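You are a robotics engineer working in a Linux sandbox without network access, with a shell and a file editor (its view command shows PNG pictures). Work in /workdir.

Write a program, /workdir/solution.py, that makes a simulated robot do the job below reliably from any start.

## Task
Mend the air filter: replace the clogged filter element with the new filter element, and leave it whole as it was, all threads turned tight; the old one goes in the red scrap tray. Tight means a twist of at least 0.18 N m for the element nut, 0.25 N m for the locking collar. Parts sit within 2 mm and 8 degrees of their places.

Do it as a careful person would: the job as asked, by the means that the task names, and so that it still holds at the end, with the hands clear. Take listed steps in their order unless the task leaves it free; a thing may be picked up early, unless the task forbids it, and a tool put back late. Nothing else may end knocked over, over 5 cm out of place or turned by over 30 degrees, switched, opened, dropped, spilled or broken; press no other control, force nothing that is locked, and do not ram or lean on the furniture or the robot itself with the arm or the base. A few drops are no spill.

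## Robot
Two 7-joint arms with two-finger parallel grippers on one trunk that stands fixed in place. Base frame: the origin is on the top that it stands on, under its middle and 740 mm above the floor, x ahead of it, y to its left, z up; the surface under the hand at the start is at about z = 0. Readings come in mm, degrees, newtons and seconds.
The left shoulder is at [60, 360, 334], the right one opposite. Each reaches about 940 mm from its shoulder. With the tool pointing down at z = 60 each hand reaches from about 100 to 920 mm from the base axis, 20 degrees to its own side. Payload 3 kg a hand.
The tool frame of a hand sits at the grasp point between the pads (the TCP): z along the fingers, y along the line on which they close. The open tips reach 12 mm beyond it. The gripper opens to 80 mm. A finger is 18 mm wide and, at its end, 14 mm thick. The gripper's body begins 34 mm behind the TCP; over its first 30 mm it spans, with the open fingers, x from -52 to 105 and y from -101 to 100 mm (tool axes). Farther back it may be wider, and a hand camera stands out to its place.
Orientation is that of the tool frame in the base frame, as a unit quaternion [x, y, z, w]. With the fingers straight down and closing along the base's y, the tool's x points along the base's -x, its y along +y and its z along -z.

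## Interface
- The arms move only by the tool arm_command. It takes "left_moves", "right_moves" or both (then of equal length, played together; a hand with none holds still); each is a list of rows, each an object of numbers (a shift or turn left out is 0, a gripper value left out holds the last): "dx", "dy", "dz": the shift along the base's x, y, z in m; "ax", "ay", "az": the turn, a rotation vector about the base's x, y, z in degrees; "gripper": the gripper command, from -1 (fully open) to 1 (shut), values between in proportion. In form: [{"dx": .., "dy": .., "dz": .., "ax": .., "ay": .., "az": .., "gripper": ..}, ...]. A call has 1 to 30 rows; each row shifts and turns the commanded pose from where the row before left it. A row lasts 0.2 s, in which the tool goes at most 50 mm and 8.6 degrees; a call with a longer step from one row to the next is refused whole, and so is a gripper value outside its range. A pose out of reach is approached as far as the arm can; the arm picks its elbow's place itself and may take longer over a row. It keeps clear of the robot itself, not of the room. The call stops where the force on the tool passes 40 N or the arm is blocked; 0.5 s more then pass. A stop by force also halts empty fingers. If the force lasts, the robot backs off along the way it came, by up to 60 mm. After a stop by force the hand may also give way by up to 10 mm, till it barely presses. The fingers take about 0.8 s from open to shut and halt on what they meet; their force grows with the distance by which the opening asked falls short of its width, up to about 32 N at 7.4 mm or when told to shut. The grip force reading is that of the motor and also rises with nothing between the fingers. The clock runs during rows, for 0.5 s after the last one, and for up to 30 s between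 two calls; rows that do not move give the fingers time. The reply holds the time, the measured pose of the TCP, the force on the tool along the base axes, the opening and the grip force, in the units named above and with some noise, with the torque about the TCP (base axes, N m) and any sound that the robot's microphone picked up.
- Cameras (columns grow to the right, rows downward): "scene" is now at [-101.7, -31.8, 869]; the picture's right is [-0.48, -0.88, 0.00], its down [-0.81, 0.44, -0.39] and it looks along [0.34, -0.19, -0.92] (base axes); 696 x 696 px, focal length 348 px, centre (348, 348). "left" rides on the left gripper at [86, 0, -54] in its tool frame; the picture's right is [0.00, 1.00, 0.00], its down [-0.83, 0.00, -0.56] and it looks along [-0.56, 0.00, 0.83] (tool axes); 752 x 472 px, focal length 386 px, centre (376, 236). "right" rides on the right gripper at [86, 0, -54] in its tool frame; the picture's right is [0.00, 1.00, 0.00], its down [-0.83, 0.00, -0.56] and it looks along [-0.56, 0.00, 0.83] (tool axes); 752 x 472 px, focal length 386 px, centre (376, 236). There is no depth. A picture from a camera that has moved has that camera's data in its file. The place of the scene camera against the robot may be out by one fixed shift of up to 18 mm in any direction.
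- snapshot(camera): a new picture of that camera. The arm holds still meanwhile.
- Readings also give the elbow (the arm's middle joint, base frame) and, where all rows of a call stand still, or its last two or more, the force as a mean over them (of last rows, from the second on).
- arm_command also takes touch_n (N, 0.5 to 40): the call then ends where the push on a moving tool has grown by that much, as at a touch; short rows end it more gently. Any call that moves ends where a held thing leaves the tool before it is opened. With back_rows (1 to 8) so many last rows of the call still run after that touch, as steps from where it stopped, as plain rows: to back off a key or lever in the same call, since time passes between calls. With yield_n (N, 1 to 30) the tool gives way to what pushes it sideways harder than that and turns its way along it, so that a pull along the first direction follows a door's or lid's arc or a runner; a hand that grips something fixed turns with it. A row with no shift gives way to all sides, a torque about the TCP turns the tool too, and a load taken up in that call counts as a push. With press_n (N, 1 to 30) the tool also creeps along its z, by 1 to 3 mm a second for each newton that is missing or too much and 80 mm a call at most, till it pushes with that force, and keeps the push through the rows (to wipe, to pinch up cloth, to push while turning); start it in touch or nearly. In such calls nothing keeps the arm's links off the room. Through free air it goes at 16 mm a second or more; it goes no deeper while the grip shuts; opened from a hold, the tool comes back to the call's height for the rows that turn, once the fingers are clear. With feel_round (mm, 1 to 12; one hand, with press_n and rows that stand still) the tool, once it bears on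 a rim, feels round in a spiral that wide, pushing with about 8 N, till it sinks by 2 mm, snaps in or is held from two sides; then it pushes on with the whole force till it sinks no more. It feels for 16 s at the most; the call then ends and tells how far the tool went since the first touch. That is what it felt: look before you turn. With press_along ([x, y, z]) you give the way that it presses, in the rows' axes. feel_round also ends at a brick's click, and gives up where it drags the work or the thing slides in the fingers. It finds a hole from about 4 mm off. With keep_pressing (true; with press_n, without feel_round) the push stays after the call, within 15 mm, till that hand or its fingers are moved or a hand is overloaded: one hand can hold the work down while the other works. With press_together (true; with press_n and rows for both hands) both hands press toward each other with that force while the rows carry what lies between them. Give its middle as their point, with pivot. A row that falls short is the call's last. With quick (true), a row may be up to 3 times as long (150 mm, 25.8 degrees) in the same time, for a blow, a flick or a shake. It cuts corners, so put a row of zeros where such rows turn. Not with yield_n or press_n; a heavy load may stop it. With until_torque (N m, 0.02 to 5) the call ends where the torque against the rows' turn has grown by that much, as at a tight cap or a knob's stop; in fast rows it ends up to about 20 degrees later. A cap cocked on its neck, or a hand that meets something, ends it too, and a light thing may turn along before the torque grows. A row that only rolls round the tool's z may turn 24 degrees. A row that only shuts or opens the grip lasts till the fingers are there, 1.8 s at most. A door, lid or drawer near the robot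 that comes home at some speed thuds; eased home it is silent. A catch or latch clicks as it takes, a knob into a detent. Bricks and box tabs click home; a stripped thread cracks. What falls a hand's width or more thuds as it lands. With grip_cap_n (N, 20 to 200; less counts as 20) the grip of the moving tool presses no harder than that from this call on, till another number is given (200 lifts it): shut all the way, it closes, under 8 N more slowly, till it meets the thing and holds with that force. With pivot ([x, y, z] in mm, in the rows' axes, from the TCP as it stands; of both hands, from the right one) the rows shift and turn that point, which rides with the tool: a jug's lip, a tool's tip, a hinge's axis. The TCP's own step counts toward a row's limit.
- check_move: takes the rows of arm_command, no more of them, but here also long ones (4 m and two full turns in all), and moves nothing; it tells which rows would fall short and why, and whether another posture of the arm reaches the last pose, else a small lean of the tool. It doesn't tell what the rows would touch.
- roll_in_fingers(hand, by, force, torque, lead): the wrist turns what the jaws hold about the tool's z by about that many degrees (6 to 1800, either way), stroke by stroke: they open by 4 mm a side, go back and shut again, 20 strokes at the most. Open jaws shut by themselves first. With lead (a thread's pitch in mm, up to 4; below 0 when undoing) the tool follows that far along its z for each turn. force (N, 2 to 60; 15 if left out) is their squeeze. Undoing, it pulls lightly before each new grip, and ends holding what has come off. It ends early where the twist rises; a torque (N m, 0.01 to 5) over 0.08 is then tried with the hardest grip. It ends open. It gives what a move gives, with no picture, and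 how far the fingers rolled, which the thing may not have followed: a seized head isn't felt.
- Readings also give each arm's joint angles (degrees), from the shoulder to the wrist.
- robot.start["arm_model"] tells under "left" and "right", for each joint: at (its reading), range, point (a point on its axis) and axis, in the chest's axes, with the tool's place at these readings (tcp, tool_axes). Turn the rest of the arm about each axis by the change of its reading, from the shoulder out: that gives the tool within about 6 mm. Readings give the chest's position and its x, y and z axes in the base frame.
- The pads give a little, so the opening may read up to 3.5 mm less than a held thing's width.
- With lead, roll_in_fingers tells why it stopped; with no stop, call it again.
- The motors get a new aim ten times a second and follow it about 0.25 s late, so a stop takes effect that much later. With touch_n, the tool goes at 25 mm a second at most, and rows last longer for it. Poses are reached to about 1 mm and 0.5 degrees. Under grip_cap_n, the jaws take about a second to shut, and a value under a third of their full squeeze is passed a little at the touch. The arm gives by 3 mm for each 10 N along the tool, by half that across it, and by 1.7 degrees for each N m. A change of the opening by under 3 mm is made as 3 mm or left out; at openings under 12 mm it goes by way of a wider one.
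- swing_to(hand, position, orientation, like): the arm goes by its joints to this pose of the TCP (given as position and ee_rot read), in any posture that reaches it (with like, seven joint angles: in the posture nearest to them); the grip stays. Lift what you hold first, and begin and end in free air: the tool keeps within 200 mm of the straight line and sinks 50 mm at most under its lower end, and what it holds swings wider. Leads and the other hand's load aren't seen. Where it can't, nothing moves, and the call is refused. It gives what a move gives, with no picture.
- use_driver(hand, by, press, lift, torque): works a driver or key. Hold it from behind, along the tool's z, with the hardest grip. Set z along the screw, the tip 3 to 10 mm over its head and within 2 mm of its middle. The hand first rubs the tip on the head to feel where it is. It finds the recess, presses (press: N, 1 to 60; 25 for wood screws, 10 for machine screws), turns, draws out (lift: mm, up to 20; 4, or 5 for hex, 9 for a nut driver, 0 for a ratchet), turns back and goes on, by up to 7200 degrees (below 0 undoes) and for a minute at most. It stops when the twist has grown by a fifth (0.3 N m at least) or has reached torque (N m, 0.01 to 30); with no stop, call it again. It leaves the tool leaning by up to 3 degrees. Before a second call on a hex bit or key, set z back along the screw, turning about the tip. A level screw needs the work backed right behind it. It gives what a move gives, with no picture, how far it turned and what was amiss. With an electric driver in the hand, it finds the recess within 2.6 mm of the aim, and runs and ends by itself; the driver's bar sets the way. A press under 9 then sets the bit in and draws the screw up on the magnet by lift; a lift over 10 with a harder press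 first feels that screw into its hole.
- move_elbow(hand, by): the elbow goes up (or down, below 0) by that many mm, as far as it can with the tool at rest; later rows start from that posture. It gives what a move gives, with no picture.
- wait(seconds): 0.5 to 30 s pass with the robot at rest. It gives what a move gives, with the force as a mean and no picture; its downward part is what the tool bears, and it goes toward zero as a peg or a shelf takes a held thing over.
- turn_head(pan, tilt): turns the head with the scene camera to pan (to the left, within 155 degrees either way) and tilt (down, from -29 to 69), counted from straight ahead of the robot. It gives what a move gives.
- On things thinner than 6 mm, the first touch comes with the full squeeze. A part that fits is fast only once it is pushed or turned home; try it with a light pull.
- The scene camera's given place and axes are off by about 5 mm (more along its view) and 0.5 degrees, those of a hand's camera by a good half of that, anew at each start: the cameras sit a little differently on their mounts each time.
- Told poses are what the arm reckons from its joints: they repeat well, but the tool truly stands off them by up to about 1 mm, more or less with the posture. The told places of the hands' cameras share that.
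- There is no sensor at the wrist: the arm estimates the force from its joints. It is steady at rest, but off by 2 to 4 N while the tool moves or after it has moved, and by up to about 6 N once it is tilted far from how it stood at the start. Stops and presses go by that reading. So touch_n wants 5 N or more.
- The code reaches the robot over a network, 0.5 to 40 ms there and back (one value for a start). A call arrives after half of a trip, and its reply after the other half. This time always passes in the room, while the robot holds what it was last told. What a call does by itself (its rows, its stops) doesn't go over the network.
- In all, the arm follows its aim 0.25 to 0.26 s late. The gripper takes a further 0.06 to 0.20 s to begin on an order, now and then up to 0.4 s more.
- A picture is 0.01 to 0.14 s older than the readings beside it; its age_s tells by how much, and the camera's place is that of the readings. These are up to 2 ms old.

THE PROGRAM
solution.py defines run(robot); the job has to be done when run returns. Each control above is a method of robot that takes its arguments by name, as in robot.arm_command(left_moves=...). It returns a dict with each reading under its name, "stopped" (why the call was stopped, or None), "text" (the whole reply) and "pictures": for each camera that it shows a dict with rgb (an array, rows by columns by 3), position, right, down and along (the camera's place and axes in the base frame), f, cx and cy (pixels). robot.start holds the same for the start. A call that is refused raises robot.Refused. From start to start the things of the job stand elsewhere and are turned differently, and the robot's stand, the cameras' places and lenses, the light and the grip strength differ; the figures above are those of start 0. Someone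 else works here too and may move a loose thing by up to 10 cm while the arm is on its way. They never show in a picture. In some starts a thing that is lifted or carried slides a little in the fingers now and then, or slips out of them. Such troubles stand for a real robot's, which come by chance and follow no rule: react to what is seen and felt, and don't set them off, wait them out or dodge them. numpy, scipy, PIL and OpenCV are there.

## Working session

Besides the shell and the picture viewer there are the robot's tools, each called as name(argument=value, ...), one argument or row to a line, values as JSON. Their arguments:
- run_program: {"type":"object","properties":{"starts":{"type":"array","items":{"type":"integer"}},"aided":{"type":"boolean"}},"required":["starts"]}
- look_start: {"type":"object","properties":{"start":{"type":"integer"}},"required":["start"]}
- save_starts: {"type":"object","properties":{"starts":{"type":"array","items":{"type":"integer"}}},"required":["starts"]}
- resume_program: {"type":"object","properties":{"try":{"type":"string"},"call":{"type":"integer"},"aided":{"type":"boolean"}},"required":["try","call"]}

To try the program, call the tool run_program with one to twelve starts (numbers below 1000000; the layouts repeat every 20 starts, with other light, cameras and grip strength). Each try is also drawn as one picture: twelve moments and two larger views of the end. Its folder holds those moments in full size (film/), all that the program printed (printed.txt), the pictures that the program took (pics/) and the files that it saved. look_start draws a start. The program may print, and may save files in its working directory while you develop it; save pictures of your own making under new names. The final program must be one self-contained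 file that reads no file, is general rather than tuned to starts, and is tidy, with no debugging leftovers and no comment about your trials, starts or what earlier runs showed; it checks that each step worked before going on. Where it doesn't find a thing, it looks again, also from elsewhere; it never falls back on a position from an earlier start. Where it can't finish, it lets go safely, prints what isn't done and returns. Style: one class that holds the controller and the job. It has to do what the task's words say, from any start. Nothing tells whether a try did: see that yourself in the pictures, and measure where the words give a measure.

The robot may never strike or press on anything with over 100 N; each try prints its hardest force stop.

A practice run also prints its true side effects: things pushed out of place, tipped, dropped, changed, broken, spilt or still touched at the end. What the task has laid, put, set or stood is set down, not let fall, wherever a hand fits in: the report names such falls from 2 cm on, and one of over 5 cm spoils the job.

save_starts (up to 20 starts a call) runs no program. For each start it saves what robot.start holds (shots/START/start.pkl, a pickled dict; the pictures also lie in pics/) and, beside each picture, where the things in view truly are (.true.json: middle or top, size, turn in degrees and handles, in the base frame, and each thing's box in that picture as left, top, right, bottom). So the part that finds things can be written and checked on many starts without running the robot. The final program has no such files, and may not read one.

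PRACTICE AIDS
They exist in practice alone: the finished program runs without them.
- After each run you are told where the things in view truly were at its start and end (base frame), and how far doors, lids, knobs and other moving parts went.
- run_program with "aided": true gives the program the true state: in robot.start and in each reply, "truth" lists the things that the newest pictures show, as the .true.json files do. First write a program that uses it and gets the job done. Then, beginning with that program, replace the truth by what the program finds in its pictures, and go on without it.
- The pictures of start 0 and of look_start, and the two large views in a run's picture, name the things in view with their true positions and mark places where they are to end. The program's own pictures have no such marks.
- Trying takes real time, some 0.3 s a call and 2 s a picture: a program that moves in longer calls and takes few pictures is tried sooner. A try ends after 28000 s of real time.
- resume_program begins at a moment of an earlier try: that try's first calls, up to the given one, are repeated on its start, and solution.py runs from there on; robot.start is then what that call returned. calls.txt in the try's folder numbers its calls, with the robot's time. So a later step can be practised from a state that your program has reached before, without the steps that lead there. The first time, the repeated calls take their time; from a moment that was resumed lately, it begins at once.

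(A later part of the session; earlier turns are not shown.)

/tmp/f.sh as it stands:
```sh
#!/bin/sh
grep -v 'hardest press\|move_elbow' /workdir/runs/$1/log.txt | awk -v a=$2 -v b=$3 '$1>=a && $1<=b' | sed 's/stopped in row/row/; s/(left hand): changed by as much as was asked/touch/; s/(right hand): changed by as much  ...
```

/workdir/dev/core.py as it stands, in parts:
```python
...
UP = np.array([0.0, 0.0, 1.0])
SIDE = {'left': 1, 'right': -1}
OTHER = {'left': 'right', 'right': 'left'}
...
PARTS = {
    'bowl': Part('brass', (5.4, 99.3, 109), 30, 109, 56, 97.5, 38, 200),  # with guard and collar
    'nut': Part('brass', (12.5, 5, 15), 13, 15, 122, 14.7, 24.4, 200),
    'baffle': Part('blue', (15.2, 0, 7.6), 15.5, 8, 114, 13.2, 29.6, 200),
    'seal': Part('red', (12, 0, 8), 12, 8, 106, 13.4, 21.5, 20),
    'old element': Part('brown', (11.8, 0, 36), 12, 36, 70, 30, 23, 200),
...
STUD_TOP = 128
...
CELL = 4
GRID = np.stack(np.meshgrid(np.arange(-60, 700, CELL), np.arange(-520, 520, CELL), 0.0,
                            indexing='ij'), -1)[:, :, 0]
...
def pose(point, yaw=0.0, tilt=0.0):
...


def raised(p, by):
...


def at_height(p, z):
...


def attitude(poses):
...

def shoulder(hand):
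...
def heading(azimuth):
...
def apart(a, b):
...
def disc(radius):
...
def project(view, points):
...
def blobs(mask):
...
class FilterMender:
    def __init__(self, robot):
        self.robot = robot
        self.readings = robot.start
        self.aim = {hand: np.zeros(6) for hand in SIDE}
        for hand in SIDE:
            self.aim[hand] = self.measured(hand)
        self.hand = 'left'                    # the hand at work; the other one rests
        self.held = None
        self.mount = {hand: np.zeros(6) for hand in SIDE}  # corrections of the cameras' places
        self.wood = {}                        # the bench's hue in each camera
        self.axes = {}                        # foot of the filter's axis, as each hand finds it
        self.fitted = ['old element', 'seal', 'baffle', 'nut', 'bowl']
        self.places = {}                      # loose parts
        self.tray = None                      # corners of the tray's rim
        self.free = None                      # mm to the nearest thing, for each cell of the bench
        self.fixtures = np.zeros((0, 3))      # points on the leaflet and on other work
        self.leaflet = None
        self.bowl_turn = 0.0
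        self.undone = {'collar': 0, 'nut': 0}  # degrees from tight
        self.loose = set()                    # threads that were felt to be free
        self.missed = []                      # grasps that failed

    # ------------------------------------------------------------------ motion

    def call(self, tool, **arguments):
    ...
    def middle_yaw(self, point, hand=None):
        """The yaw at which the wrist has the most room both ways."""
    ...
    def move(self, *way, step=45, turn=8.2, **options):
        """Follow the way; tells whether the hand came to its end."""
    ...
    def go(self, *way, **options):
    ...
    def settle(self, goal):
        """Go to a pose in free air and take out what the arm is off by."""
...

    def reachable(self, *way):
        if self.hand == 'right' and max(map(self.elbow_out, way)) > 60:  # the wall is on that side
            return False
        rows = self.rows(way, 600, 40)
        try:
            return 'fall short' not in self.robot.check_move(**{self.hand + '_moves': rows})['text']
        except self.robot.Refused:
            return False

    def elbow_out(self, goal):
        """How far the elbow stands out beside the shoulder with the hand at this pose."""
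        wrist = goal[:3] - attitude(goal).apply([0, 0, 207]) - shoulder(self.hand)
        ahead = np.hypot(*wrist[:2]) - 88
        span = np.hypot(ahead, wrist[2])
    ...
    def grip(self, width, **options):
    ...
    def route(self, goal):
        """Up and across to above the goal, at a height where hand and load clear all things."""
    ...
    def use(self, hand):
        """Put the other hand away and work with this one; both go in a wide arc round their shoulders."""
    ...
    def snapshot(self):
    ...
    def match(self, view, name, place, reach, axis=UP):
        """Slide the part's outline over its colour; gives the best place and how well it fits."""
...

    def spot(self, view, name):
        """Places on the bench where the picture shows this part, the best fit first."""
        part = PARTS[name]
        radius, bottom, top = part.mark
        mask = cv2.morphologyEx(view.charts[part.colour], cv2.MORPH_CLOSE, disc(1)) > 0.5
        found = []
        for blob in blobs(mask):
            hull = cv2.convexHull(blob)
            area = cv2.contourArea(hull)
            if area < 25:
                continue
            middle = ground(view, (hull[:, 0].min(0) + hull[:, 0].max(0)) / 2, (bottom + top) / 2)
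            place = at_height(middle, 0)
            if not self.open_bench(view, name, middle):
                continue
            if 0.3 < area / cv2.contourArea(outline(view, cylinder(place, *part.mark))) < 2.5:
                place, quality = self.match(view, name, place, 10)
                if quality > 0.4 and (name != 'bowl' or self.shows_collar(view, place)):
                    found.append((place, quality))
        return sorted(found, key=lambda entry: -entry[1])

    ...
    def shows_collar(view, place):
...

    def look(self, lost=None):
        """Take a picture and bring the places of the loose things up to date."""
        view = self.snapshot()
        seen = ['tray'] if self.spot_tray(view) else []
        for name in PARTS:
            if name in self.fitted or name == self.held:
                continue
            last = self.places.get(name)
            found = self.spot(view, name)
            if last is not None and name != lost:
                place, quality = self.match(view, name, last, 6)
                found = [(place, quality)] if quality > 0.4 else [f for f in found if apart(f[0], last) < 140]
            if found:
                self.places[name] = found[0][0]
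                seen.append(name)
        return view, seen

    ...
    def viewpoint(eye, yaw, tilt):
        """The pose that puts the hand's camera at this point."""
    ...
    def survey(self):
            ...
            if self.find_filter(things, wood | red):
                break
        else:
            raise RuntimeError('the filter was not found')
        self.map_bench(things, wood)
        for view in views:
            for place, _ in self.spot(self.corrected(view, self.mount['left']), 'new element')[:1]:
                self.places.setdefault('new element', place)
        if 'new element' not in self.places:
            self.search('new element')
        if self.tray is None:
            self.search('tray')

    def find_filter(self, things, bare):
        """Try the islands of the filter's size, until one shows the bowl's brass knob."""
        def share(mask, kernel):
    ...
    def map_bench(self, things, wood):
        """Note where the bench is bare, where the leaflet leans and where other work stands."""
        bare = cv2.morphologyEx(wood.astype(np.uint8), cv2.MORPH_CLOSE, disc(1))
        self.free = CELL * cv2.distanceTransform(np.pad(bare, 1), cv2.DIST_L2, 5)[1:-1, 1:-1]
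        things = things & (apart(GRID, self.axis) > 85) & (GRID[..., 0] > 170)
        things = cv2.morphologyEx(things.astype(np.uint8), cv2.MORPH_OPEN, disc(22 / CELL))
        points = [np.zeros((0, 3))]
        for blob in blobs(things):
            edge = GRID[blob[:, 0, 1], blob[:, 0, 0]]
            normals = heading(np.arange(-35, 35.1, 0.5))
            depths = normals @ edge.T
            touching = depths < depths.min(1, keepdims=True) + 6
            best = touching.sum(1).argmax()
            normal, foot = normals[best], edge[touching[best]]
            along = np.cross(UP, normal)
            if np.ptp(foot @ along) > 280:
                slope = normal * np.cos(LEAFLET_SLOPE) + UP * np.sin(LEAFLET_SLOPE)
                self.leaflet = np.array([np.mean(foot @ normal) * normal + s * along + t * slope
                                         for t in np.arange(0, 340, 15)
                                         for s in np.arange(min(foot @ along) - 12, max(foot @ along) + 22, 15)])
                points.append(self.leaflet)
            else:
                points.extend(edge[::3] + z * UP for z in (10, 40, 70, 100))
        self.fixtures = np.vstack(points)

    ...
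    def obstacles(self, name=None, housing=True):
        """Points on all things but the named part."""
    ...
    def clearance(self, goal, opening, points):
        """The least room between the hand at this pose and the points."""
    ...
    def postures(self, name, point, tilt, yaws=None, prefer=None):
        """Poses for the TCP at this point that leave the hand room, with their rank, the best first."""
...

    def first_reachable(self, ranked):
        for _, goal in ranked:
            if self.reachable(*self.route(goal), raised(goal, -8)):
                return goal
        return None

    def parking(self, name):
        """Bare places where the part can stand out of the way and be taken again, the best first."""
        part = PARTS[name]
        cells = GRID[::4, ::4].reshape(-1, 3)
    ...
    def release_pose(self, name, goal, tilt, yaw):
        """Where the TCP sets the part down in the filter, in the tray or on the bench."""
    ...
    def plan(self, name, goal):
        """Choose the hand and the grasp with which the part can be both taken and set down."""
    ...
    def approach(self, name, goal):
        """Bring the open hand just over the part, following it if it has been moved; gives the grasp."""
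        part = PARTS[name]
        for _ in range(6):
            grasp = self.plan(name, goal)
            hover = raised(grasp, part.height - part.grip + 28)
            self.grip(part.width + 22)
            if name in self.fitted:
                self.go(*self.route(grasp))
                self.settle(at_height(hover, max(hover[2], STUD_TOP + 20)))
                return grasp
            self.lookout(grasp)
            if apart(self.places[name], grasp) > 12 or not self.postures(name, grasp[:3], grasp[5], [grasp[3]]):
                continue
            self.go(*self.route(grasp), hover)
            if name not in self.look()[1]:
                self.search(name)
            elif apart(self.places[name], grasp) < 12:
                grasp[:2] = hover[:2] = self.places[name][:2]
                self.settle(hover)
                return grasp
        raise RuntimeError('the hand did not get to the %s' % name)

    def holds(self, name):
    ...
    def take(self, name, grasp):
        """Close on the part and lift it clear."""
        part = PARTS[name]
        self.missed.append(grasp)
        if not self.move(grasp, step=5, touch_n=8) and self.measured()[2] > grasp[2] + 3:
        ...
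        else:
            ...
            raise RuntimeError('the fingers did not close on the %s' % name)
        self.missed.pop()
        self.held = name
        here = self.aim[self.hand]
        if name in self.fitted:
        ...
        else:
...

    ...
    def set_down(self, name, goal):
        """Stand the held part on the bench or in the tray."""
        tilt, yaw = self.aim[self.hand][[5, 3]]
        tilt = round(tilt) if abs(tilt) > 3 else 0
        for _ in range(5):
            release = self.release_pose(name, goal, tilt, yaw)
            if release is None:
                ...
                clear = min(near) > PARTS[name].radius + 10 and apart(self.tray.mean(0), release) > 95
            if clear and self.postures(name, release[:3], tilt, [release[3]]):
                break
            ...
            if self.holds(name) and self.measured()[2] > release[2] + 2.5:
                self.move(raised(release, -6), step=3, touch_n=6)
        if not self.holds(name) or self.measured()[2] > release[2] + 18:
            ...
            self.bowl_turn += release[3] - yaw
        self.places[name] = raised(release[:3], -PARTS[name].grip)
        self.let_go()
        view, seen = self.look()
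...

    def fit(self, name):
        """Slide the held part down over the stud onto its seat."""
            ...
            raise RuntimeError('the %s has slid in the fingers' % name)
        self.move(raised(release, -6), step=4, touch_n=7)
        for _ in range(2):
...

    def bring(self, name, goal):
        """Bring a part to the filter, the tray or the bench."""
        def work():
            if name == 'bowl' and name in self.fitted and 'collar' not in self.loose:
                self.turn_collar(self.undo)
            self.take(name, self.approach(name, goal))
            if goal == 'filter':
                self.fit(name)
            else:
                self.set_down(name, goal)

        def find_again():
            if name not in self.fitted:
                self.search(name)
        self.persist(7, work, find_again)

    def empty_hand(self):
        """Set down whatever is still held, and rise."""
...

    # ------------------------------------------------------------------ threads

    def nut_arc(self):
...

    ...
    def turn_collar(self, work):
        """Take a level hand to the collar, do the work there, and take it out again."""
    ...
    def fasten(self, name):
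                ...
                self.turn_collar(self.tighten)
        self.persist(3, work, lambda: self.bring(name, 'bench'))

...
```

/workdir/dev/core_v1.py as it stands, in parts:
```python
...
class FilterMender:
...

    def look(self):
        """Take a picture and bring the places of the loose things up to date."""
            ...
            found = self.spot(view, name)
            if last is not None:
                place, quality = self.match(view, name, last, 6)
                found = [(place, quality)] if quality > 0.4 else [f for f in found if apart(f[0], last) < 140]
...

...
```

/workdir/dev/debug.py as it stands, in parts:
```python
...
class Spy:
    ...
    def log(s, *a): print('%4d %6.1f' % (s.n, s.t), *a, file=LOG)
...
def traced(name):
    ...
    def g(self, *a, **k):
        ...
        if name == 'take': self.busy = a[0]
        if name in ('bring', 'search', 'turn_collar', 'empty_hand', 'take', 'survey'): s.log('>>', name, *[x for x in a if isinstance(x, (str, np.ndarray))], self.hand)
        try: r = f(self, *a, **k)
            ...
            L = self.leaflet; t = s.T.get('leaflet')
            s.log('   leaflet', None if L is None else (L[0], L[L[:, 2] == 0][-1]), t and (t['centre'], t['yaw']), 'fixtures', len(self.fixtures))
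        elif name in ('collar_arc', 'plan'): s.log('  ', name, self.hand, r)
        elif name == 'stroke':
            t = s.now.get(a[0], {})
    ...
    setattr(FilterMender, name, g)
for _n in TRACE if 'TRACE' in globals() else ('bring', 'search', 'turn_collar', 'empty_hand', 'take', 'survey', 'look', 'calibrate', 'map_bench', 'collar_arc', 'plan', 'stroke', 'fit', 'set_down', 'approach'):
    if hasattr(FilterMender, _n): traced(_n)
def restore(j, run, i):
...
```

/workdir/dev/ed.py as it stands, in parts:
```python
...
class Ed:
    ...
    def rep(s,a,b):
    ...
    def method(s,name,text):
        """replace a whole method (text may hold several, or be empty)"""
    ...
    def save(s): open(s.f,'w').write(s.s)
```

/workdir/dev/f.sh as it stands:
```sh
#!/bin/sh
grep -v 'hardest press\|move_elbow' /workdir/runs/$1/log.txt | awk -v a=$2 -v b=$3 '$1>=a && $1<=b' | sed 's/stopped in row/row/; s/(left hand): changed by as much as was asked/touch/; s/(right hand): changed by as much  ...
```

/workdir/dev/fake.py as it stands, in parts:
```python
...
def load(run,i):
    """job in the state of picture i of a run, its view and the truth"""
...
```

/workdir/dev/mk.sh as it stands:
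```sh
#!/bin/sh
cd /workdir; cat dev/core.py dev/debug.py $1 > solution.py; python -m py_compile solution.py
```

run_program(
  starts=[2],
  aided=true,
)

```text
start 2: the program ran to its end; ended at 24 s after 20 calls; force stops 0; side effects: none; picture: runs/032_start2/film.png
truly, at the start (base frame, mm): new filter element middle [9.0, -104.0, 18.0], turned 151.0 degrees; clear filter bowl middle [180.0, 60.0, 111.0], turned -90.0 degrees; slotted guard middle [180.0, 60.0, 100.0], turned -90.0 degrees; element nut middle [180.0, 60.0, 129.0], turned -90.0 degrees; locking collar middle [180.0, 60.0, 58.0], turned -90.0 degrees; scrap top [167.0, -113.0, 4.0], turned 69.0 degrees; filter leaflet middle [391.0, 114.0, 133.0], turned -85.0 degrees
truly, at the end (base frame, mm): new filter element middle [9.0, -104.0, 18.0], turned 151.0 degrees; clear filter bowl middle [180.0, 60.0, 111.0], turned -90.0 degrees; slotted guard middle [180.0, 60.0, 100.0], turned -90.0 degrees; element nut middle [180.0, 60.0, 129.0], turned -90.0 degrees; locking collar middle [180.0, 60.0, 58.0], turned -90.0 degrees; scrap top [167.0, -113.0, 4.0], turned 69.0 degrees; filter leaflet middle [391.0, 114.0, 133.0], turned -85.0 degrees
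left pre [400.2 100.  430.8  55.3  -0.1  -0.4] [-23 327 648] [  4 -27  28 128  12  77  82] [-0.3, 2.4, 1.2] [] None
left mid [369.5 100.6 451.3  80.3  -0.   45.2] [-68 362 634] [  8 -37  11 143  54  75  82] [0.8, 0.6, 1.3] [] None
left there [369.3 100.1 450.4  90.   44.8  90. ] [-64 384 635] [ 12 -37   1 160  97  80 102] [2.3, 1.2, 1.4] [] None
left there [369.6  -0.5 451.   89.9  45.   89.9] [-26 371 649] [ 19 -30  12 153 112  69  99] [0.7, 1.1, 1.4] [] None
right pre [ 399.9 -100.1  430.1  -55.1    0.     0. ] [ -18 -336  650] [  8 -27  25 128  11  76  83] [-2.1, -1.8, -0.9] [] None
right mid [ 369.8 -100.5  450.2  -80.2    0.    45.1] [ -65 -372  635] [ 11 -37   9 143  53  74  83] [-2.2, 0.6, -1.3] [] None
right there [ 370.6 -100.9  450.3  -90.6   45.4   90.3] [ -54 -421  634] [ 23 -38  -9 160  95  74  11] [-2.4, 1.2, -0.4] [] None
right 60 [369.4 -60.2 450.6 -90.3  44.9  90.1] [ -39 -415  640] [ 26 -35  -4 158 101  70  10] [-2.1, -0.7, -0.2] [] None
right 40 [369.2 -40.2 450.4 -90.1  45.   90.1] [ -30 -410  644] [ 28 -33  -2 156 104  68   9] [-2.0, -2.6, -0.7] [] None
right 30 [369.5 -30.  450.6 -90.1  45.   90.1] [ -26 -407  646] [ 28 -32  -1 155 106  67   8] [-1.0, -2.2, -2.1] [] None
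right 20 [369.9 -20.4 450.5 -90.3  44.9  90.1] [ -21 -404  647] [ 29 -31   0 155 107  66   8] [-0.7, -2.6, -1.3] [] None
right 10 [369.8  -9.6 450.4 -90.1  45.   90.1] [ -16 -400  649] [ 29 -30   1 154 109  65   7] [-1.4, -2.1, -1.6] [] None
right 0 [370.1  -0.5 450.2 -90.2  45.   90. ] [ -11 -397  651] [ 30 -29   2 153 110  64   7] [-0.8, -1.8, -1.7] [] None
right -8 [369.4   7.5 450.4 -90.1  45.   90.1] [  -7 -395  652] [ 30 -28   3 152 111  64   6] [-2.2, -1.7, -0.4] [] None
right shut [369.4   7.5 450.3 -90.1  45.   90.1] [  -7 -395  652] [ 30 -28   3 152 111  64   6] [-2.2, -1.6, -0.6] [] None
```

```bash
cd /workdir/runs; ../dev/f.sh 030_start42 455 590 330 | grep -v stroke | head -40
```

```text
 494 562.0 plan left [ 5.2 -107.5 30. -51.7 0. 14. ]
 497 566.0 {} p [ 46.9 -108.7 164.9] F [-0.4, -0.4, -3.3] Tz -0.01 w 43.5 left hand out of reach, approached as far as the arm can: row 11 (row 11: the arm would meet the robot's body; short by 9.0 mm and 4.0 degrees)
 497 566.0 !! FAIL in approach : the left hand did not get through
 497 566.0 >> empty_hand left
 498 567.6 wait {'seconds': 1.0} p [ 47.1 -108.7 164.9] F [-0.4, -0.6, -3.4] Tz -0.01 w 43.5 
 500 569.2 >> search new element left
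 506 572.4 look p024 [ 70. -70. 310. 0. 0. 0.] tray [ 1. -0.7]; nut [0.8 0.1]; baffle [1.3 0.2]; seal [ 2.9 -0.6]; new element [ 3.1 -2.2]
 528 572.4 plan left [ 12.1 -106.2 30. -290.9 0. 0. ]
 534 583.3 look p025 [ 12.1 -106.2 165. -290.9 0. 0. ] tray [-1.2 1.7]; old element [4.2 3.9]; new element [0.7 1.1]
 536 584.6 look p026 [ 12.1 -106.2 64. -290.9 0. 0. ] new element [ 0.2 -0.3]
 541 588.5 >> take new element [ 9.2 -104.3 30. -290.9 0. 0. ] left
 542 590.4 {'touch_n': 8} p [ 9.4 -104.4 44.3] F [-0.3, -1.1, -1.5] Tz 0.02 w 45.4 left hand out of reach, approached as far as the arm can: row 5 (row 5: the arm would meet the robot's body; short by 5.0 mm and 0.0 degrees)
 542 590.4 !! FAIL in take : the fingers did not get down to the new element
 542 590.4 >> empty_hand left
 543 591.9 wait {'seconds': 1.0} p [ 9.5 -104.4 44.4] F [-0.4, -1.1, -1.4] Tz 0.01 w 45.4 
 545 595.1 >> search new element left
 550 598.4 look p027 [ 59.2 -104.3 310. -180. 0. 0. ] new element [-3.7 -0. ]
 576 598.4 plan left [ 5.3 -104. 30. -231.7 0. -14. ]
 581 603.1 look p028 [ 5.3 -104. 165. -231.7 0. -14. ] new element [-0.9 1.6]
 583 604.6 look p029 [ 5.3 -104. 64. -231.7 0. -14. ] new element [-0.3 0.9]
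 585 606.1 >> take new element [ 8.7 -103.1 30. -231.7 0. -14. ] left
 588 609.9 held new element [ 4. -0. 11.2 0. ] tcp [ 8.3 -103.1 49.8] w 23.5
```

```bash
cd /workdir; cp dev/core.py dev/core_v2.py; python - <<'E'
import sys; sys.path.insert(0,'dev')
from ed import Ed
e=Ed()
e.rep("        self.held = None\n        self.mount =","        self.held = None\n        self.level = 0.0                      # tilt of the hand at which the held part is upright\n        self.mount =")
e.rep("        self.places = {}                      # loose parts\n","        self.places = {}                      # loose parts\n        self.parked = {}                      # where they were set down\n")
e.rep("        self.leaflet = None\n        self.bowl_turn","        self.leaflet = None\n        self.wall = 630                       # x of the wall behind the bench\n        self.bowl_turn")
e.rep("        self.missed = []                      # grasps that failed\n","        self.missed = []                      # grasps that failed\n        self.retries = 16\n")
e.method('reachable','''
    def reachable(self, *way):
        """Whether the arm can follow the way, and keeps off the walls behind and right of the bench."""
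        poses = np.linspace([self.aim[self.hand], *way[:-1]], way, 5)[1:].reshape(-1, 6)
        wrists = poses[:, :3] - attitude(poses).apply([0, 0, 207])
        if wrists[:, 0].max() > self.wall - 110 or self.hand == 'right' and self.elbow_out(wrists).max() > 60:
            return False
        rows = self.rows(way, 600, 40)
        try:
            return 'fall short' not in self.robot.check_move(**{self.hand + '_moves': rows})['text']
        except self.robot.Refused:
            return False
''')
e.method('elbow_out','''
    def elbow_out(self, wrists):
        """How far the elbow stands out beside the shoulder with the wrist at these points."""
        x, y, z = (wrists - shoulder(self.hand)).T
        ahead = np.hypot(x, y) - 88
        span = np.hypot(ahead, z)
        bend = np.arccos(np.clip((span ** 2 + 326 ** 2 - 393 ** 2) / (2 * 326 * span), -1, 1))
        return SIDE[self.hand] * 326 * np.cos(bend + np.arctan2(z, ahead)) * y / np.hypot(x, y)
''')
e.rep("    def spot(self, view, name):","    def spot(self, view, name, least=0.4):")
e.rep("if quality > 0.4 and (name != 'bowl' or self.shows_collar(view, place)):","if quality > least and (name != 'bowl' or self.shows_collar(view, place)):")
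e.rep("    def look(self, lost=None):","    def look(self):")
e.rep("            if last is not None and name != lost:\n","            if last is not None:\n")
e.rep("""        if 'new element' not in self.places:
            self.search('new element')
        if self.tray is None:
            self.search('tray')
""","""        if self.tray is None:
            self.find_tray()
        if 'new element' not in self.places:
            self.places['new element'] = at_height(self.search('new element')[0], 0)
""")
e.rep("        self.free = CELL * cv2.distanceTransform(np.pad(bare, 1), cv2.DIST_L2, 5)[1:-1, 1:-1]\n","        self.free = CELL * cv2.distanceTransform(np.pad(bare, 1), cv2.DIST_L2, 5)[1:-1, 1:-1]\n        self.wall = GRID[self.free > 20][:, 0].max(initial=self.wall - 20) + 20\n")
e.method('search','''
    def sweep(self, centre):
        """Pictures of the bench from many sides, beginning round this point."""
        spots = sorted(((x, y) for x in (120, 270, 420) for y in (-220, -70, 80, 230)),
                       key=lambda spot: apart(spot, centre))
        looks = [(centre, yaw) for yaw in (0, -90, -180)] + [(spot, yaw) for yaw in (0, -150) for spot in spots]
        for spot, yaw in looks:
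            yaw *= SIDE[self.hand]
            way = self.route(pose(np.array([spot[0], spot[1], 310]) - 50 * heading(yaw), yaw))
            if self.reachable(*way):
                self.go(*way)
                yield self.look()[0]

    def find_tray(self):
        if not any(map(self.spot_tray, self.sweep(self.axis))):
            raise RuntimeError('the tray was not found')
''')
e.method('first_reachable','''
    def first_reachable(self, ranked):
        """The best pose that the arm reaches, with a little to spare toward the trunk."""
        for _, goal in ranked:
            spare = goal - np.r_[12 * goal[:2] / np.hypot(*goal[:2]), 8, 0, 0, 0]
            if self.reachable(*self.route(goal), raised(goal, 30), spare):
                return goal
        return None
''')
e.rep('''            if name not in self.look()[1]:
                self.search(name)
            elif apart(self.places[name], grasp) < 12:''','''            if name not in self.look()[1]:
                raise RuntimeError('the %s is not where it was' % name)
            if apart(self.places[name], grasp) < 12:''')
e.rep('''            grasp = self.plan(name, goal)
''','''            grasp = self.plan(name, goal)
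            self.missed.append(grasp)
''')
e.rep('''        part = PARTS[name]
        self.missed.append(grasp)
        if not self.move(grasp, step=5''','''        part = PARTS[name]
        if not self.move(grasp, step=5''')
e.rep("        self.missed.pop()\n        self.held = name\n","        self.missed.clear()\n        self.held, self.level = name, grasp[5]\n")
e.rep('''        tilt, yaw = self.aim[self.hand][[5, 3]]
        tilt = round(tilt) if abs(tilt) > 3 else 0
        for _ in range(5):
            release = self.release_pose(name, goal, tilt, yaw)''','''        yaw = self.aim[self.hand][3]
        for _ in range(5):
            release = self.release_pose(name, goal, self.level, yaw)''')
e.rep("self.postures(name, release[:3], tilt, [release[3]])","self.postures(name, release[:3], self.level, [release[3]])")
e.rep("                    self.search('tray')\n","                    self.find_tray()\n")
e.rep("self.move(raised(release, -6), step=3, touch_n=6)","self.move(raised(release, -6), step=2, touch_n=6)")
e.rep("self.move(raised(release, -6), step=4, touch_n=7)","self.move(raised(release, -6), step=2.5, touch_n=7)")
e.rep("        self.places[name] = raised(release[:3], -PARTS[name].grip)\n","        self.places[name] = self.parked[name] = raised(release[:3], -PARTS[name].grip)\n")
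e.rep('''        tilt, yaw = self.aim[self.hand][[5, 3]]
        release = self.release_pose(name, 'filter', round(tilt) if abs(tilt) > 3 else 0, yaw)''','''        yaw = self.aim[self.hand][3]
        release = self.release_pose(name, 'filter', self.level, yaw)''')
e.method('persist','''
    def persist(self, work, remedy):
        """Do the work; after a mishap, free the hand, apply the remedy and do it again."""
        failed = False
        while True:
            try:
                if failed:
                    self.empty_hand()
                    remedy()
                return work()
            except RuntimeError as mishap:
                if not self.retries:
                    raise
                print('Trying again: %s.' % mishap)
                self.retries -= 1
                failed = True
''')
e.method('bring','''
    def bring(self, name, goal):
        """Bring a part to the filter, the tray or the bench."""
        def work():
            if name in self.fitted and goal == 'filter':
                return
            if name == 'bowl' and name in self.fitted and 'collar' not in self.loose:
                self.turn_collar(self.undo)
            self.take(name, self.approach(name, goal))
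            if goal == 'filter':
                self.fit(name)
            else:
                self.set_down(name, goal)
        self.persist(work, lambda: name in self.fitted or self.recover(name))
''')
e.rep("self.persist(3, work, lambda","self.persist(work, lambda")
e.rep('''    # ------------------------------------------------------------------ threads
''','''    # ------------------------------------------------------------------ parts that went astray

    def search(self, name):
        """Find a part on the stud or on the bench; gives the middle and the axis of its mark."""
        self.use('left')
        self.grip(80)
        decoys = []
        for view in self.sweep(self.places.get(name, self.axis)):
            on_stud = max((self.match(view, name, raised(self.axis, z), 4)
                           for z in range(PARTS[name].seat, STUD_TOP + 5, 6)), key=lambda entry: entry[1])
            for place, _ in [on_stud] * bool(on_stud[1] > 0.35) + self.spot(view, name, 0.15):
                if all(np.linalg.norm(place - decoy) > 20 for decoy in decoys):
                    found = self.inspect(name, raised(place, np.mean(PARTS[name].mark[1:])))
                    if found:
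                        return found
                    decoys.append(place)
        raise RuntimeError('the %s was not found' % name)

    def inspect(self, name, guess):
        """See what is there from all sides; gives its middle and axis if it has the part's shape."""
        points, views = self.obstacles(name), []
        for yaw in self.middle_yaw(guess) + np.array([135, 45, -45, -135]):
            for height in (115, 210):
                goal = self.viewpoint(raised(guess, height) - 0.8 * height * heading(yaw), yaw, 0)
                if self.clearance(goal, 80, points) > 20 and self.reachable(*self.route(goal), goal):
                    self.go(*self.route(goal), goal)
                    views.append(self.snapshot())
                    break
        return self.fit_cylinder(name, guess, views)

    @staticmethod
    def fit_cylinder(name, guess, views):
        """Lay the part's mark between the planes that graze its colour in these pictures."""
        radius, bottom, top = PARTS[name].mark
        ways, normals, offsets = heading(np.arange(0, 360, 15))[:, :2], [], []
        for view in views:
            pixel, scale = project(view, guess), view.focal / np.linalg.norm(guess - view.eye)
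            mask = cv2.morphologyEx(view.charts[PARTS[name].colour], cv2.MORPH_CLOSE, disc(2)) > 0.4
            near = [blob for blob in blobs(mask) if cv2.pointPolygonTest(blob, pixel, True) > -12 * scale
                    and 8 < cv2.minEnclosingCircle(blob)[1] / scale + 4 < 45]
            if near:
                reach = ((max(near, key=cv2.contourArea)[:, 0] - view.centre) @ ways.T).max(0) + 0.3
                planes = np.c_[ways, -reach / view.focal] @ view.axes
                normals.append(planes / np.linalg.norm(planes, axis=1, keepdims=True))
                offsets.append(normals[-1] @ view.eye)
        if len(normals) < 2:
            return None
        normals, offsets = np.vstack(normals), np.concatenate(offsets)
        leans, azimuths = (angles.ravel() for angles in np.mgrid[0:91:5, 0:360:5])
        axes = heading(azimuths) * np.sin(np.radians(leans))[:, None] + UP * np.cos(np.radians(leans))[:, None]
        cosines = np.abs(axes @ normals.T)
        targets = offsets - cosines * (top - bottom) / 2 - radius * np.sqrt(1 - np.minimum(cosines, 1) ** 2)
        weights = np.ones_like(targets)
        for _ in range(8):
            middles = np.linalg.solve(np.einsum('an,ni,nj->aij', weights, normals, normals),
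                                      ((weights * targets) @ normals)[..., None])[..., 0]
            weights = 1 / (1 + (middles @ normals.T - targets) ** 2)
        best = weights.mean(1).argmax()
        if weights[best].mean() < 0.55 or middles[best][2] < -2:
            return None
        return middles[best], UP if leans[best] < 20 or name == 'bowl' else axes[best]

    def upside_down(self, name, place):
        return name == 'nut' and place[2] < -2.5

    def pick_up(self, name, middle, axis):
        """Take a part as it lies, in such a way that the hand can turn it upright."""
        part = PARTS[name]
        radius, bottom, top = part.mark
        floor = middle[2] - (top - bottom) / 2 * axis[2] - radius * np.hypot(*axis[:2])
        point = middle + min(part.grip - (bottom + top) / 2, (top - bottom) / 2 + 1.5) * axis
        azimuth = np.degrees(np.arctan2(axis[1], axis[0]))
        for hand in SIDE:
            self.use(hand)
            yaws = [yaw for yaw in azimuth + np.arange(-450, 451, 15) if abs(yaw - self.middle_yaw(point)) < 155]
            options = []
            for tilt in (-20, -10, 0, 15, 30, 45):
                tips = 12 * np.cos(np.radians(tilt)) + 9 * abs(np.sin(np.radians(tilt)))
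                for rank, grasp in self.postures(name, at_height(point, max(point[2], floor + tips + 1.5)), tilt, yaws):
                    lean = np.degrees(np.arctan2(axis @ heading(grasp[3]), axis[2]))
                    askew = np.degrees(np.arcsin(abs(axis @ heading(grasp[3] + 90))))
                    level = np.clip(tilt - lean, -20, 45)
                    cost = abs(tilt - lean - level) / 2 + askew / 2 + max(abs(tilt), abs(level)) / 10
                    if askew < 35:
                        options.append((min(rank, 12) - cost, grasp, level))
            for rank, grasp, level in sorted(options, key=lambda option: -option[0])[:40]:
                if self.first_reachable([(rank, grasp)]) is not None:
                    self.missed.append(grasp)
                    self.grip(part.width + 22)
                    self.go(*self.route(grasp))
                    self.settle(raised(grasp, 30))
                    self.take(name, grasp)
                    self.level = level
                    return True
        return False

    def turn_over(self, name):
        """Pass the held part to the other hand, which takes it from its far side."""
        def way(gap):
            side = SIDE[self.hand]
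            return [pose([400, 20 + 110 * side, 400], 55 * side), pose([390, 20 + 100 * side, 360], 80 * side, 45),
                    np.array([390, 20 + 70 * side, 350, 90 * side, 45, 90]),
                    np.array([390, 20 + gap * side, 350, 90 * side, 45, 90])]
        part, giver, taker = PARTS[name], self.hand, OTHER[self.hand]
        out = []
        try:
            for self.hand, gap in ((giver, 0), (taker, 2 * part.grip - part.height + 20)):
                if self.hand == taker:
                    self.grip(part.width + 22)
                self.go(self.route(self.aim[self.hand])[0], way(gap)[0])
                out.append(self.hand)
                self.go(*way(gap)[1:])
                self.settle(way(gap)[-1])
            self.move(way(2 * part.grip - part.height)[-1], step=4, touch_n=8)
            self.grip(0, grip_cap_n=part.squeeze)
            if not self.holds(name):
                self.grip(part.width + 22)
                raise RuntimeError('the other hand did not get the %s' % name)
            self.hand = giver
            self.grip(part.width + 22)
            giver, taker = taker, giver
        finally:
            for self.hand in sorted(out, key=giver.__eq__):
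                self.go(*way(0)[2::-1], step=30)
            self.use(giver)

    def recover(self, name):
        """Find a part that went astray and stand it, the right way up, on a bare place."""
        part = PARTS[name]
        for _ in range(6):
            middle, axis = self.search(name)
            place = raised(middle, -np.mean(part.mark[1:]))
            if axis[2] == 1 and apart(place, self.axis) < 4 and -3 < place[2] - part.seat < (9 if name == 'nut' else 5):
                self.fitted.append(name)
                self.places.pop(name, None)
                return
            self.places[name] = at_height(place, 0)
            parked = axis[2] == 1 and (name == 'bowl' or apart(place, self.parked.get(name, self.axis)) < 18)
            if parked and not self.upside_down(name, place):
                return
            if not self.pick_up(name, middle, axis):
                if apart(self.places.get('bowl', self.axis), place) > 150 or 'bowl' in self.fitted:
                    raise RuntimeError('no hand gets at the %s' % name)
                self.bring('bowl', 'bench')
                continue
            if parked:
                self.turn_over(name)
            self.set_down(name, 'bench')
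        raise RuntimeError('the %s does not stay upright' % name)

    # ------------------------------------------------------------------ threads
''')
e.save()
d=Ed('dev/debug.py')
d.rep("        elif name == 'stroke':","""        elif name in ('inspect',):
            t = s.T.get(a[0], {}); s.log('   inspect', a[0], a[1], 'p%03d' % (s.pics - 1), r and (r[0], np.round(r[1], 2).tolist()), 'true', t.get('centre'), t.get('tilt'))
        elif name == 'pick_up': s.log('   pick_up', r, 'level', self.level)
        elif name == 'stroke':""")
d.rep("'fit', 'set_down', 'approach'):","'fit', 'set_down', 'approach', 'inspect', 'pick_up', 'turn_over', 'recover'):")
d.rep("('bring', 'search', 'turn_collar', 'empty_hand', 'take', 'survey'): s.log","('bring', 'search', 'turn_collar', 'empty_hand', 'take', 'survey', 'turn_over'): s.log")
d.rep("'fixtures', len(self.fixtures))","'fixtures', len(self.fixtures), 'wall', self.wall)")
d.save()
E
python - <<'E'
import sys; sys.path.insert(0,'/workdir/dev')
from fake import *
import glob
for run in sorted(glob.glob('/workdir/runs/02[15]_*')):
    free,_,_=pickle.load(open(run+'/bench.pkl','rb')); p,T,st=pickle.load(open(run+'/p007.pkl','rb'))
    print(run[-7:],T['collar']['centre'][0]+450,GRID[free>20][:,0].max()+20,end=' | ')
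E
grep -n 'done\|>> bring' runs/030_start44/log.txt | cut -c1-120 | sed -n 8,16p; grep 'look p01[6-9]' runs/030_start44/log.txt | cut -c1-80
```

```text
_start0 730.0 660.0 | start10 730.0 664.0 | start11 730.0 664.0 | start12 730.0 660.0 | start13 730.0 660.0 | start14 730.0 668.0 | _start2 630.0 636.0 | _start5 730.0 668.0 | _start8 730.0 664.0 | _start9 730.0 664.0 | start21 680.0 664.0 | start22 630.0 636.0 | start23 730.0 668.0 | start24 730.0 664.0 | start26 680.0 664.0 | start27 730.0 668.0 | start32 730.0 664.0 | start35 730.0 664.0 | start36 730.0 660.0 | start37 730.0 664.0 | start38 730.0 664.0 | start39 680.0 664.0 | 22: 256  315.5    stroke nut 240.0 True undone 720 F [-1.0, 0.6, 5.3] yaw -95.0 z 132.0 elbow [ 54. 301. 655.]
23: 265  334.3    stroke nut 240.0 True undone 961 F [3.5, 0.3, 2.4] yaw 145.0 z 133.0 elbow [ 52. 301. 655.]
24: 271  350.8    stroke nut 240.0 True undone 1200 F [-0.7, 1.8, 3.1] yaw 20.0 z 133.0 elbow [ 50. 301. 655.]
25: 277  367.4    stroke nut 240.0 True undone 1441 F [-0.6, 0.4, 3.2] yaw -99.0 z 134.0 elbow [ 49. 301. 655.]
26: 282  383.6    stroke nut 240.0 True undone 1681 F [-1.6, -1.1, 3.2] yaw 141.0 z 135.0 elbow [ 49. 301. 655.]
31: 293  393.9    done {'nut': ([196.0, -24.0, 8.0], 124.0, 0)}
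32: 293  393.9 >> bring baffle bench left
39: 310  414.4    done {'baffle': ([373.0, -8.0, 4.0], 79.0, 0)}
40: 310  414.4 >> bring seal bench left
 328  436.8    look p016 [164.2  55.7  35.6 -11.1  -0.    0.3] nut [0.  0.2]; se
 344  453.8    look p017 [317.4 -93.3 175.  -60.4   0.    0. ] tray [ 1.4 -2.6];
 349  459.8    look p018 [ 324.5 -107.3   68.4  -60.1    0.2   -0.1] tray [ 2.2 
 355  463.0    look p019 [ 181.8 -108.1  165.   -26.1    0.     0. ] tray [-0.1 
```

```bash
cd /workdir; cat > dev/x4.py <<'E'
def experiment(j):
    s=j.robot; restore(j,'030_start44',18); j.parked.update(j.places); j.wall=664
    def truth(name):
        t=s.T[name]; return name,t['centre'],t['tilt']
    def flip(name):
        j.take(name,j.approach(name,'bench')); j.turn_over(name); j.set_down(name,'bench'); print('flipped',truth(name),round(s.t))
    def drop(name,x,y,z,tilt):
        j.take(name,j.approach(name,'bench')); g=pose([x,y,z],-60,tilt); j.go(*j.route(g),g)
        j.grip(60); j.held=None; j.call('wait',seconds=2); j.go(j.route(g)[0]); j.look(); print('dropped',truth(name),round(s.t))
    def mend(name):
        j.persist(lambda: j.recover(name), lambda: None); print('   recovered',truth(name),round(s.t))
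    exec(PLAN)
PLAN='''
flip('nut'); mend('nut')
flip('baffle'); mend('baffle')
drop('new element',230,-130,60,45); mend('new element')
drop('nut',200,-60,40,40); mend('nut')
'''
E
sh dev/mk.sh dev/x4.py
```

```text
(no output)
```

resume_program(
  try="030_start44",
  call=349,
  aided=true,
)

```text
start 44: the program ran to its end; ended at 917 s after 348 calls; force stops 1, the hardest at 40 N; side effects: none; picture: runs/033_start44/film.png
truly, at the start (base frame, mm): new filter element middle [228.0, -130.0, 18.0], turned -81.0 degrees; clear filter bowl middle [280.0, 60.0, 111.0], turned -90.0 degrees; slotted guard middle [280.0, 60.0, 100.0], turned -90.0 degrees; element nut middle [280.0, 60.0, 129.0], turned -90.0 degrees; locking collar middle [280.0, 60.0, 58.0], turned -90.0 degrees; scrap top [326.0, -110.0, 4.0], turned -9.0 degrees; filter leaflet middle [559.0, -35.0, 133.0], turned -104.0 degrees; ribbed grip middle [398.0, 445.0, 54.0], turned -90.0 degrees
truly, at the end (base frame, mm): 
flipped ('nut', [196.0, -24.0, 8.0], 180) 512
   recovered ('nut', [190.0, -24.0, 8.0], 0) 616
flipped ('baffle', [372.0, -9.0, 4.0], 180) 678
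   recovered ('baffle', [372.0, -9.0, 4.0], 180) 701
dropped ('new element', [248.0, -108.0, 11.0], 90) 722
   recovered ('new element', [210.0, -87.0, 21.0], 154) 831
dropped ('nut', [190.0, -24.0, 8.0], 0) 854
   recovered ('nut', [190.0, -24.0, 8.0], 0) 917
```

```bash
cd /workdir; ls; ls dev runs | head -100; wc -l dev/core.py; cat dev/f.sh dev/x4.py dev/mk.sh
```

```text
__pycache__
dev
pics
runs
shots
solution.py
start0
dev:
base.py
colstat.py
core.py
core_v1.py
core_v2.py
debug.py
drawarm.py
ed.py
exp.py
f.sh
fake.py
kin.py
maps.py
mk.sh
mont.py
ortho.py
x1.py
x2.py
x3.py
x4.py

runs:
002_start0
003_start0
004_start0
005_start0
006_start0
007_start0
008_start0
009_start0
010_start0
011_start0
012_start0
013_start0
013_start2
014_start2
015_start0
016_start0
017_start0
018_start0
019_start0
019_start1
019_start10
019_start12
019_start15
019_start17
019_start19
019_start2
019_start3
019_start6
019_start7
019_start8
020_start0
020_start1
020_start2
020_start3
020_start4
020_start5
020_start6
020_start7
021_start0
021_start10
021_start11
021_start12
021_start13
021_start14
021_start2
021_start5
021_start8
021_start9
022_start0
023_start11
024_start12
024_start19
024_start2
025_start21
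025_start22
025_start23
025_start24
025_start26
025_start27
025_start32
025_start35
025_start36
025_start37
025_start38
025_start39
026_start24
027_start24
028_start24
029_start22
030_start42
030_start44
030_start46
031_start2
032_start2
033_start44
1152 dev/core.py
#!/bin/sh
grep -v 'hardest press\|move_elbow' /workdir/runs/$1/log.txt | awk -v a=$2 -v b=$3 '$1>=a && $1<=b' | sed 's/stopped in row/row/; s/(left hand): changed by as much as was asked/touch/; s/(right hand): changed by as much as was asked/touch/; s/elbow \[.*//; s/  */ /g' | cut -c1-${4:-190}
def experiment(j):
    s=j.robot; restore(j,'030_start44',18); j.parked.update(j.places); j.wall=664
    def truth(name):
        t=s.T[name]; return name,t['centre'],t['tilt']
    def flip(name):
        j.take(name,j.approach(name,'bench')); j.turn_over(name); j.set_down(name,'bench'); print('flipped',truth(name),round(s.t))
    def drop(name,x,y,z,tilt):
        j.take(name,j.approach(name,'bench')); g=pose([x,y,z],-60,tilt); j.go(*j.route(g),g)
        j.grip(60); j.held=None; j.call('wait',seconds=2); j.go(j.route(g)[0]); j.look(); print('dropped',truth(name),round(s.t))
    def mend(name):
        j.persist(lambda: j.recover(name), lambda: None); print('   recovered',truth(name),round(s.t))
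    exec(PLAN)
PLAN='''
flip('nut'); mend('nut')
flip('baffle'); mend('baffle')
drop('new element',230,-130,60,45); mend('new element')
drop('nut',200,-60,40,40); mend('nut')
'''
#!/bin/sh
cd /workdir; cat dev/core.py dev/debug.py $1 > solution.py; python -m py_compile solution.py
```

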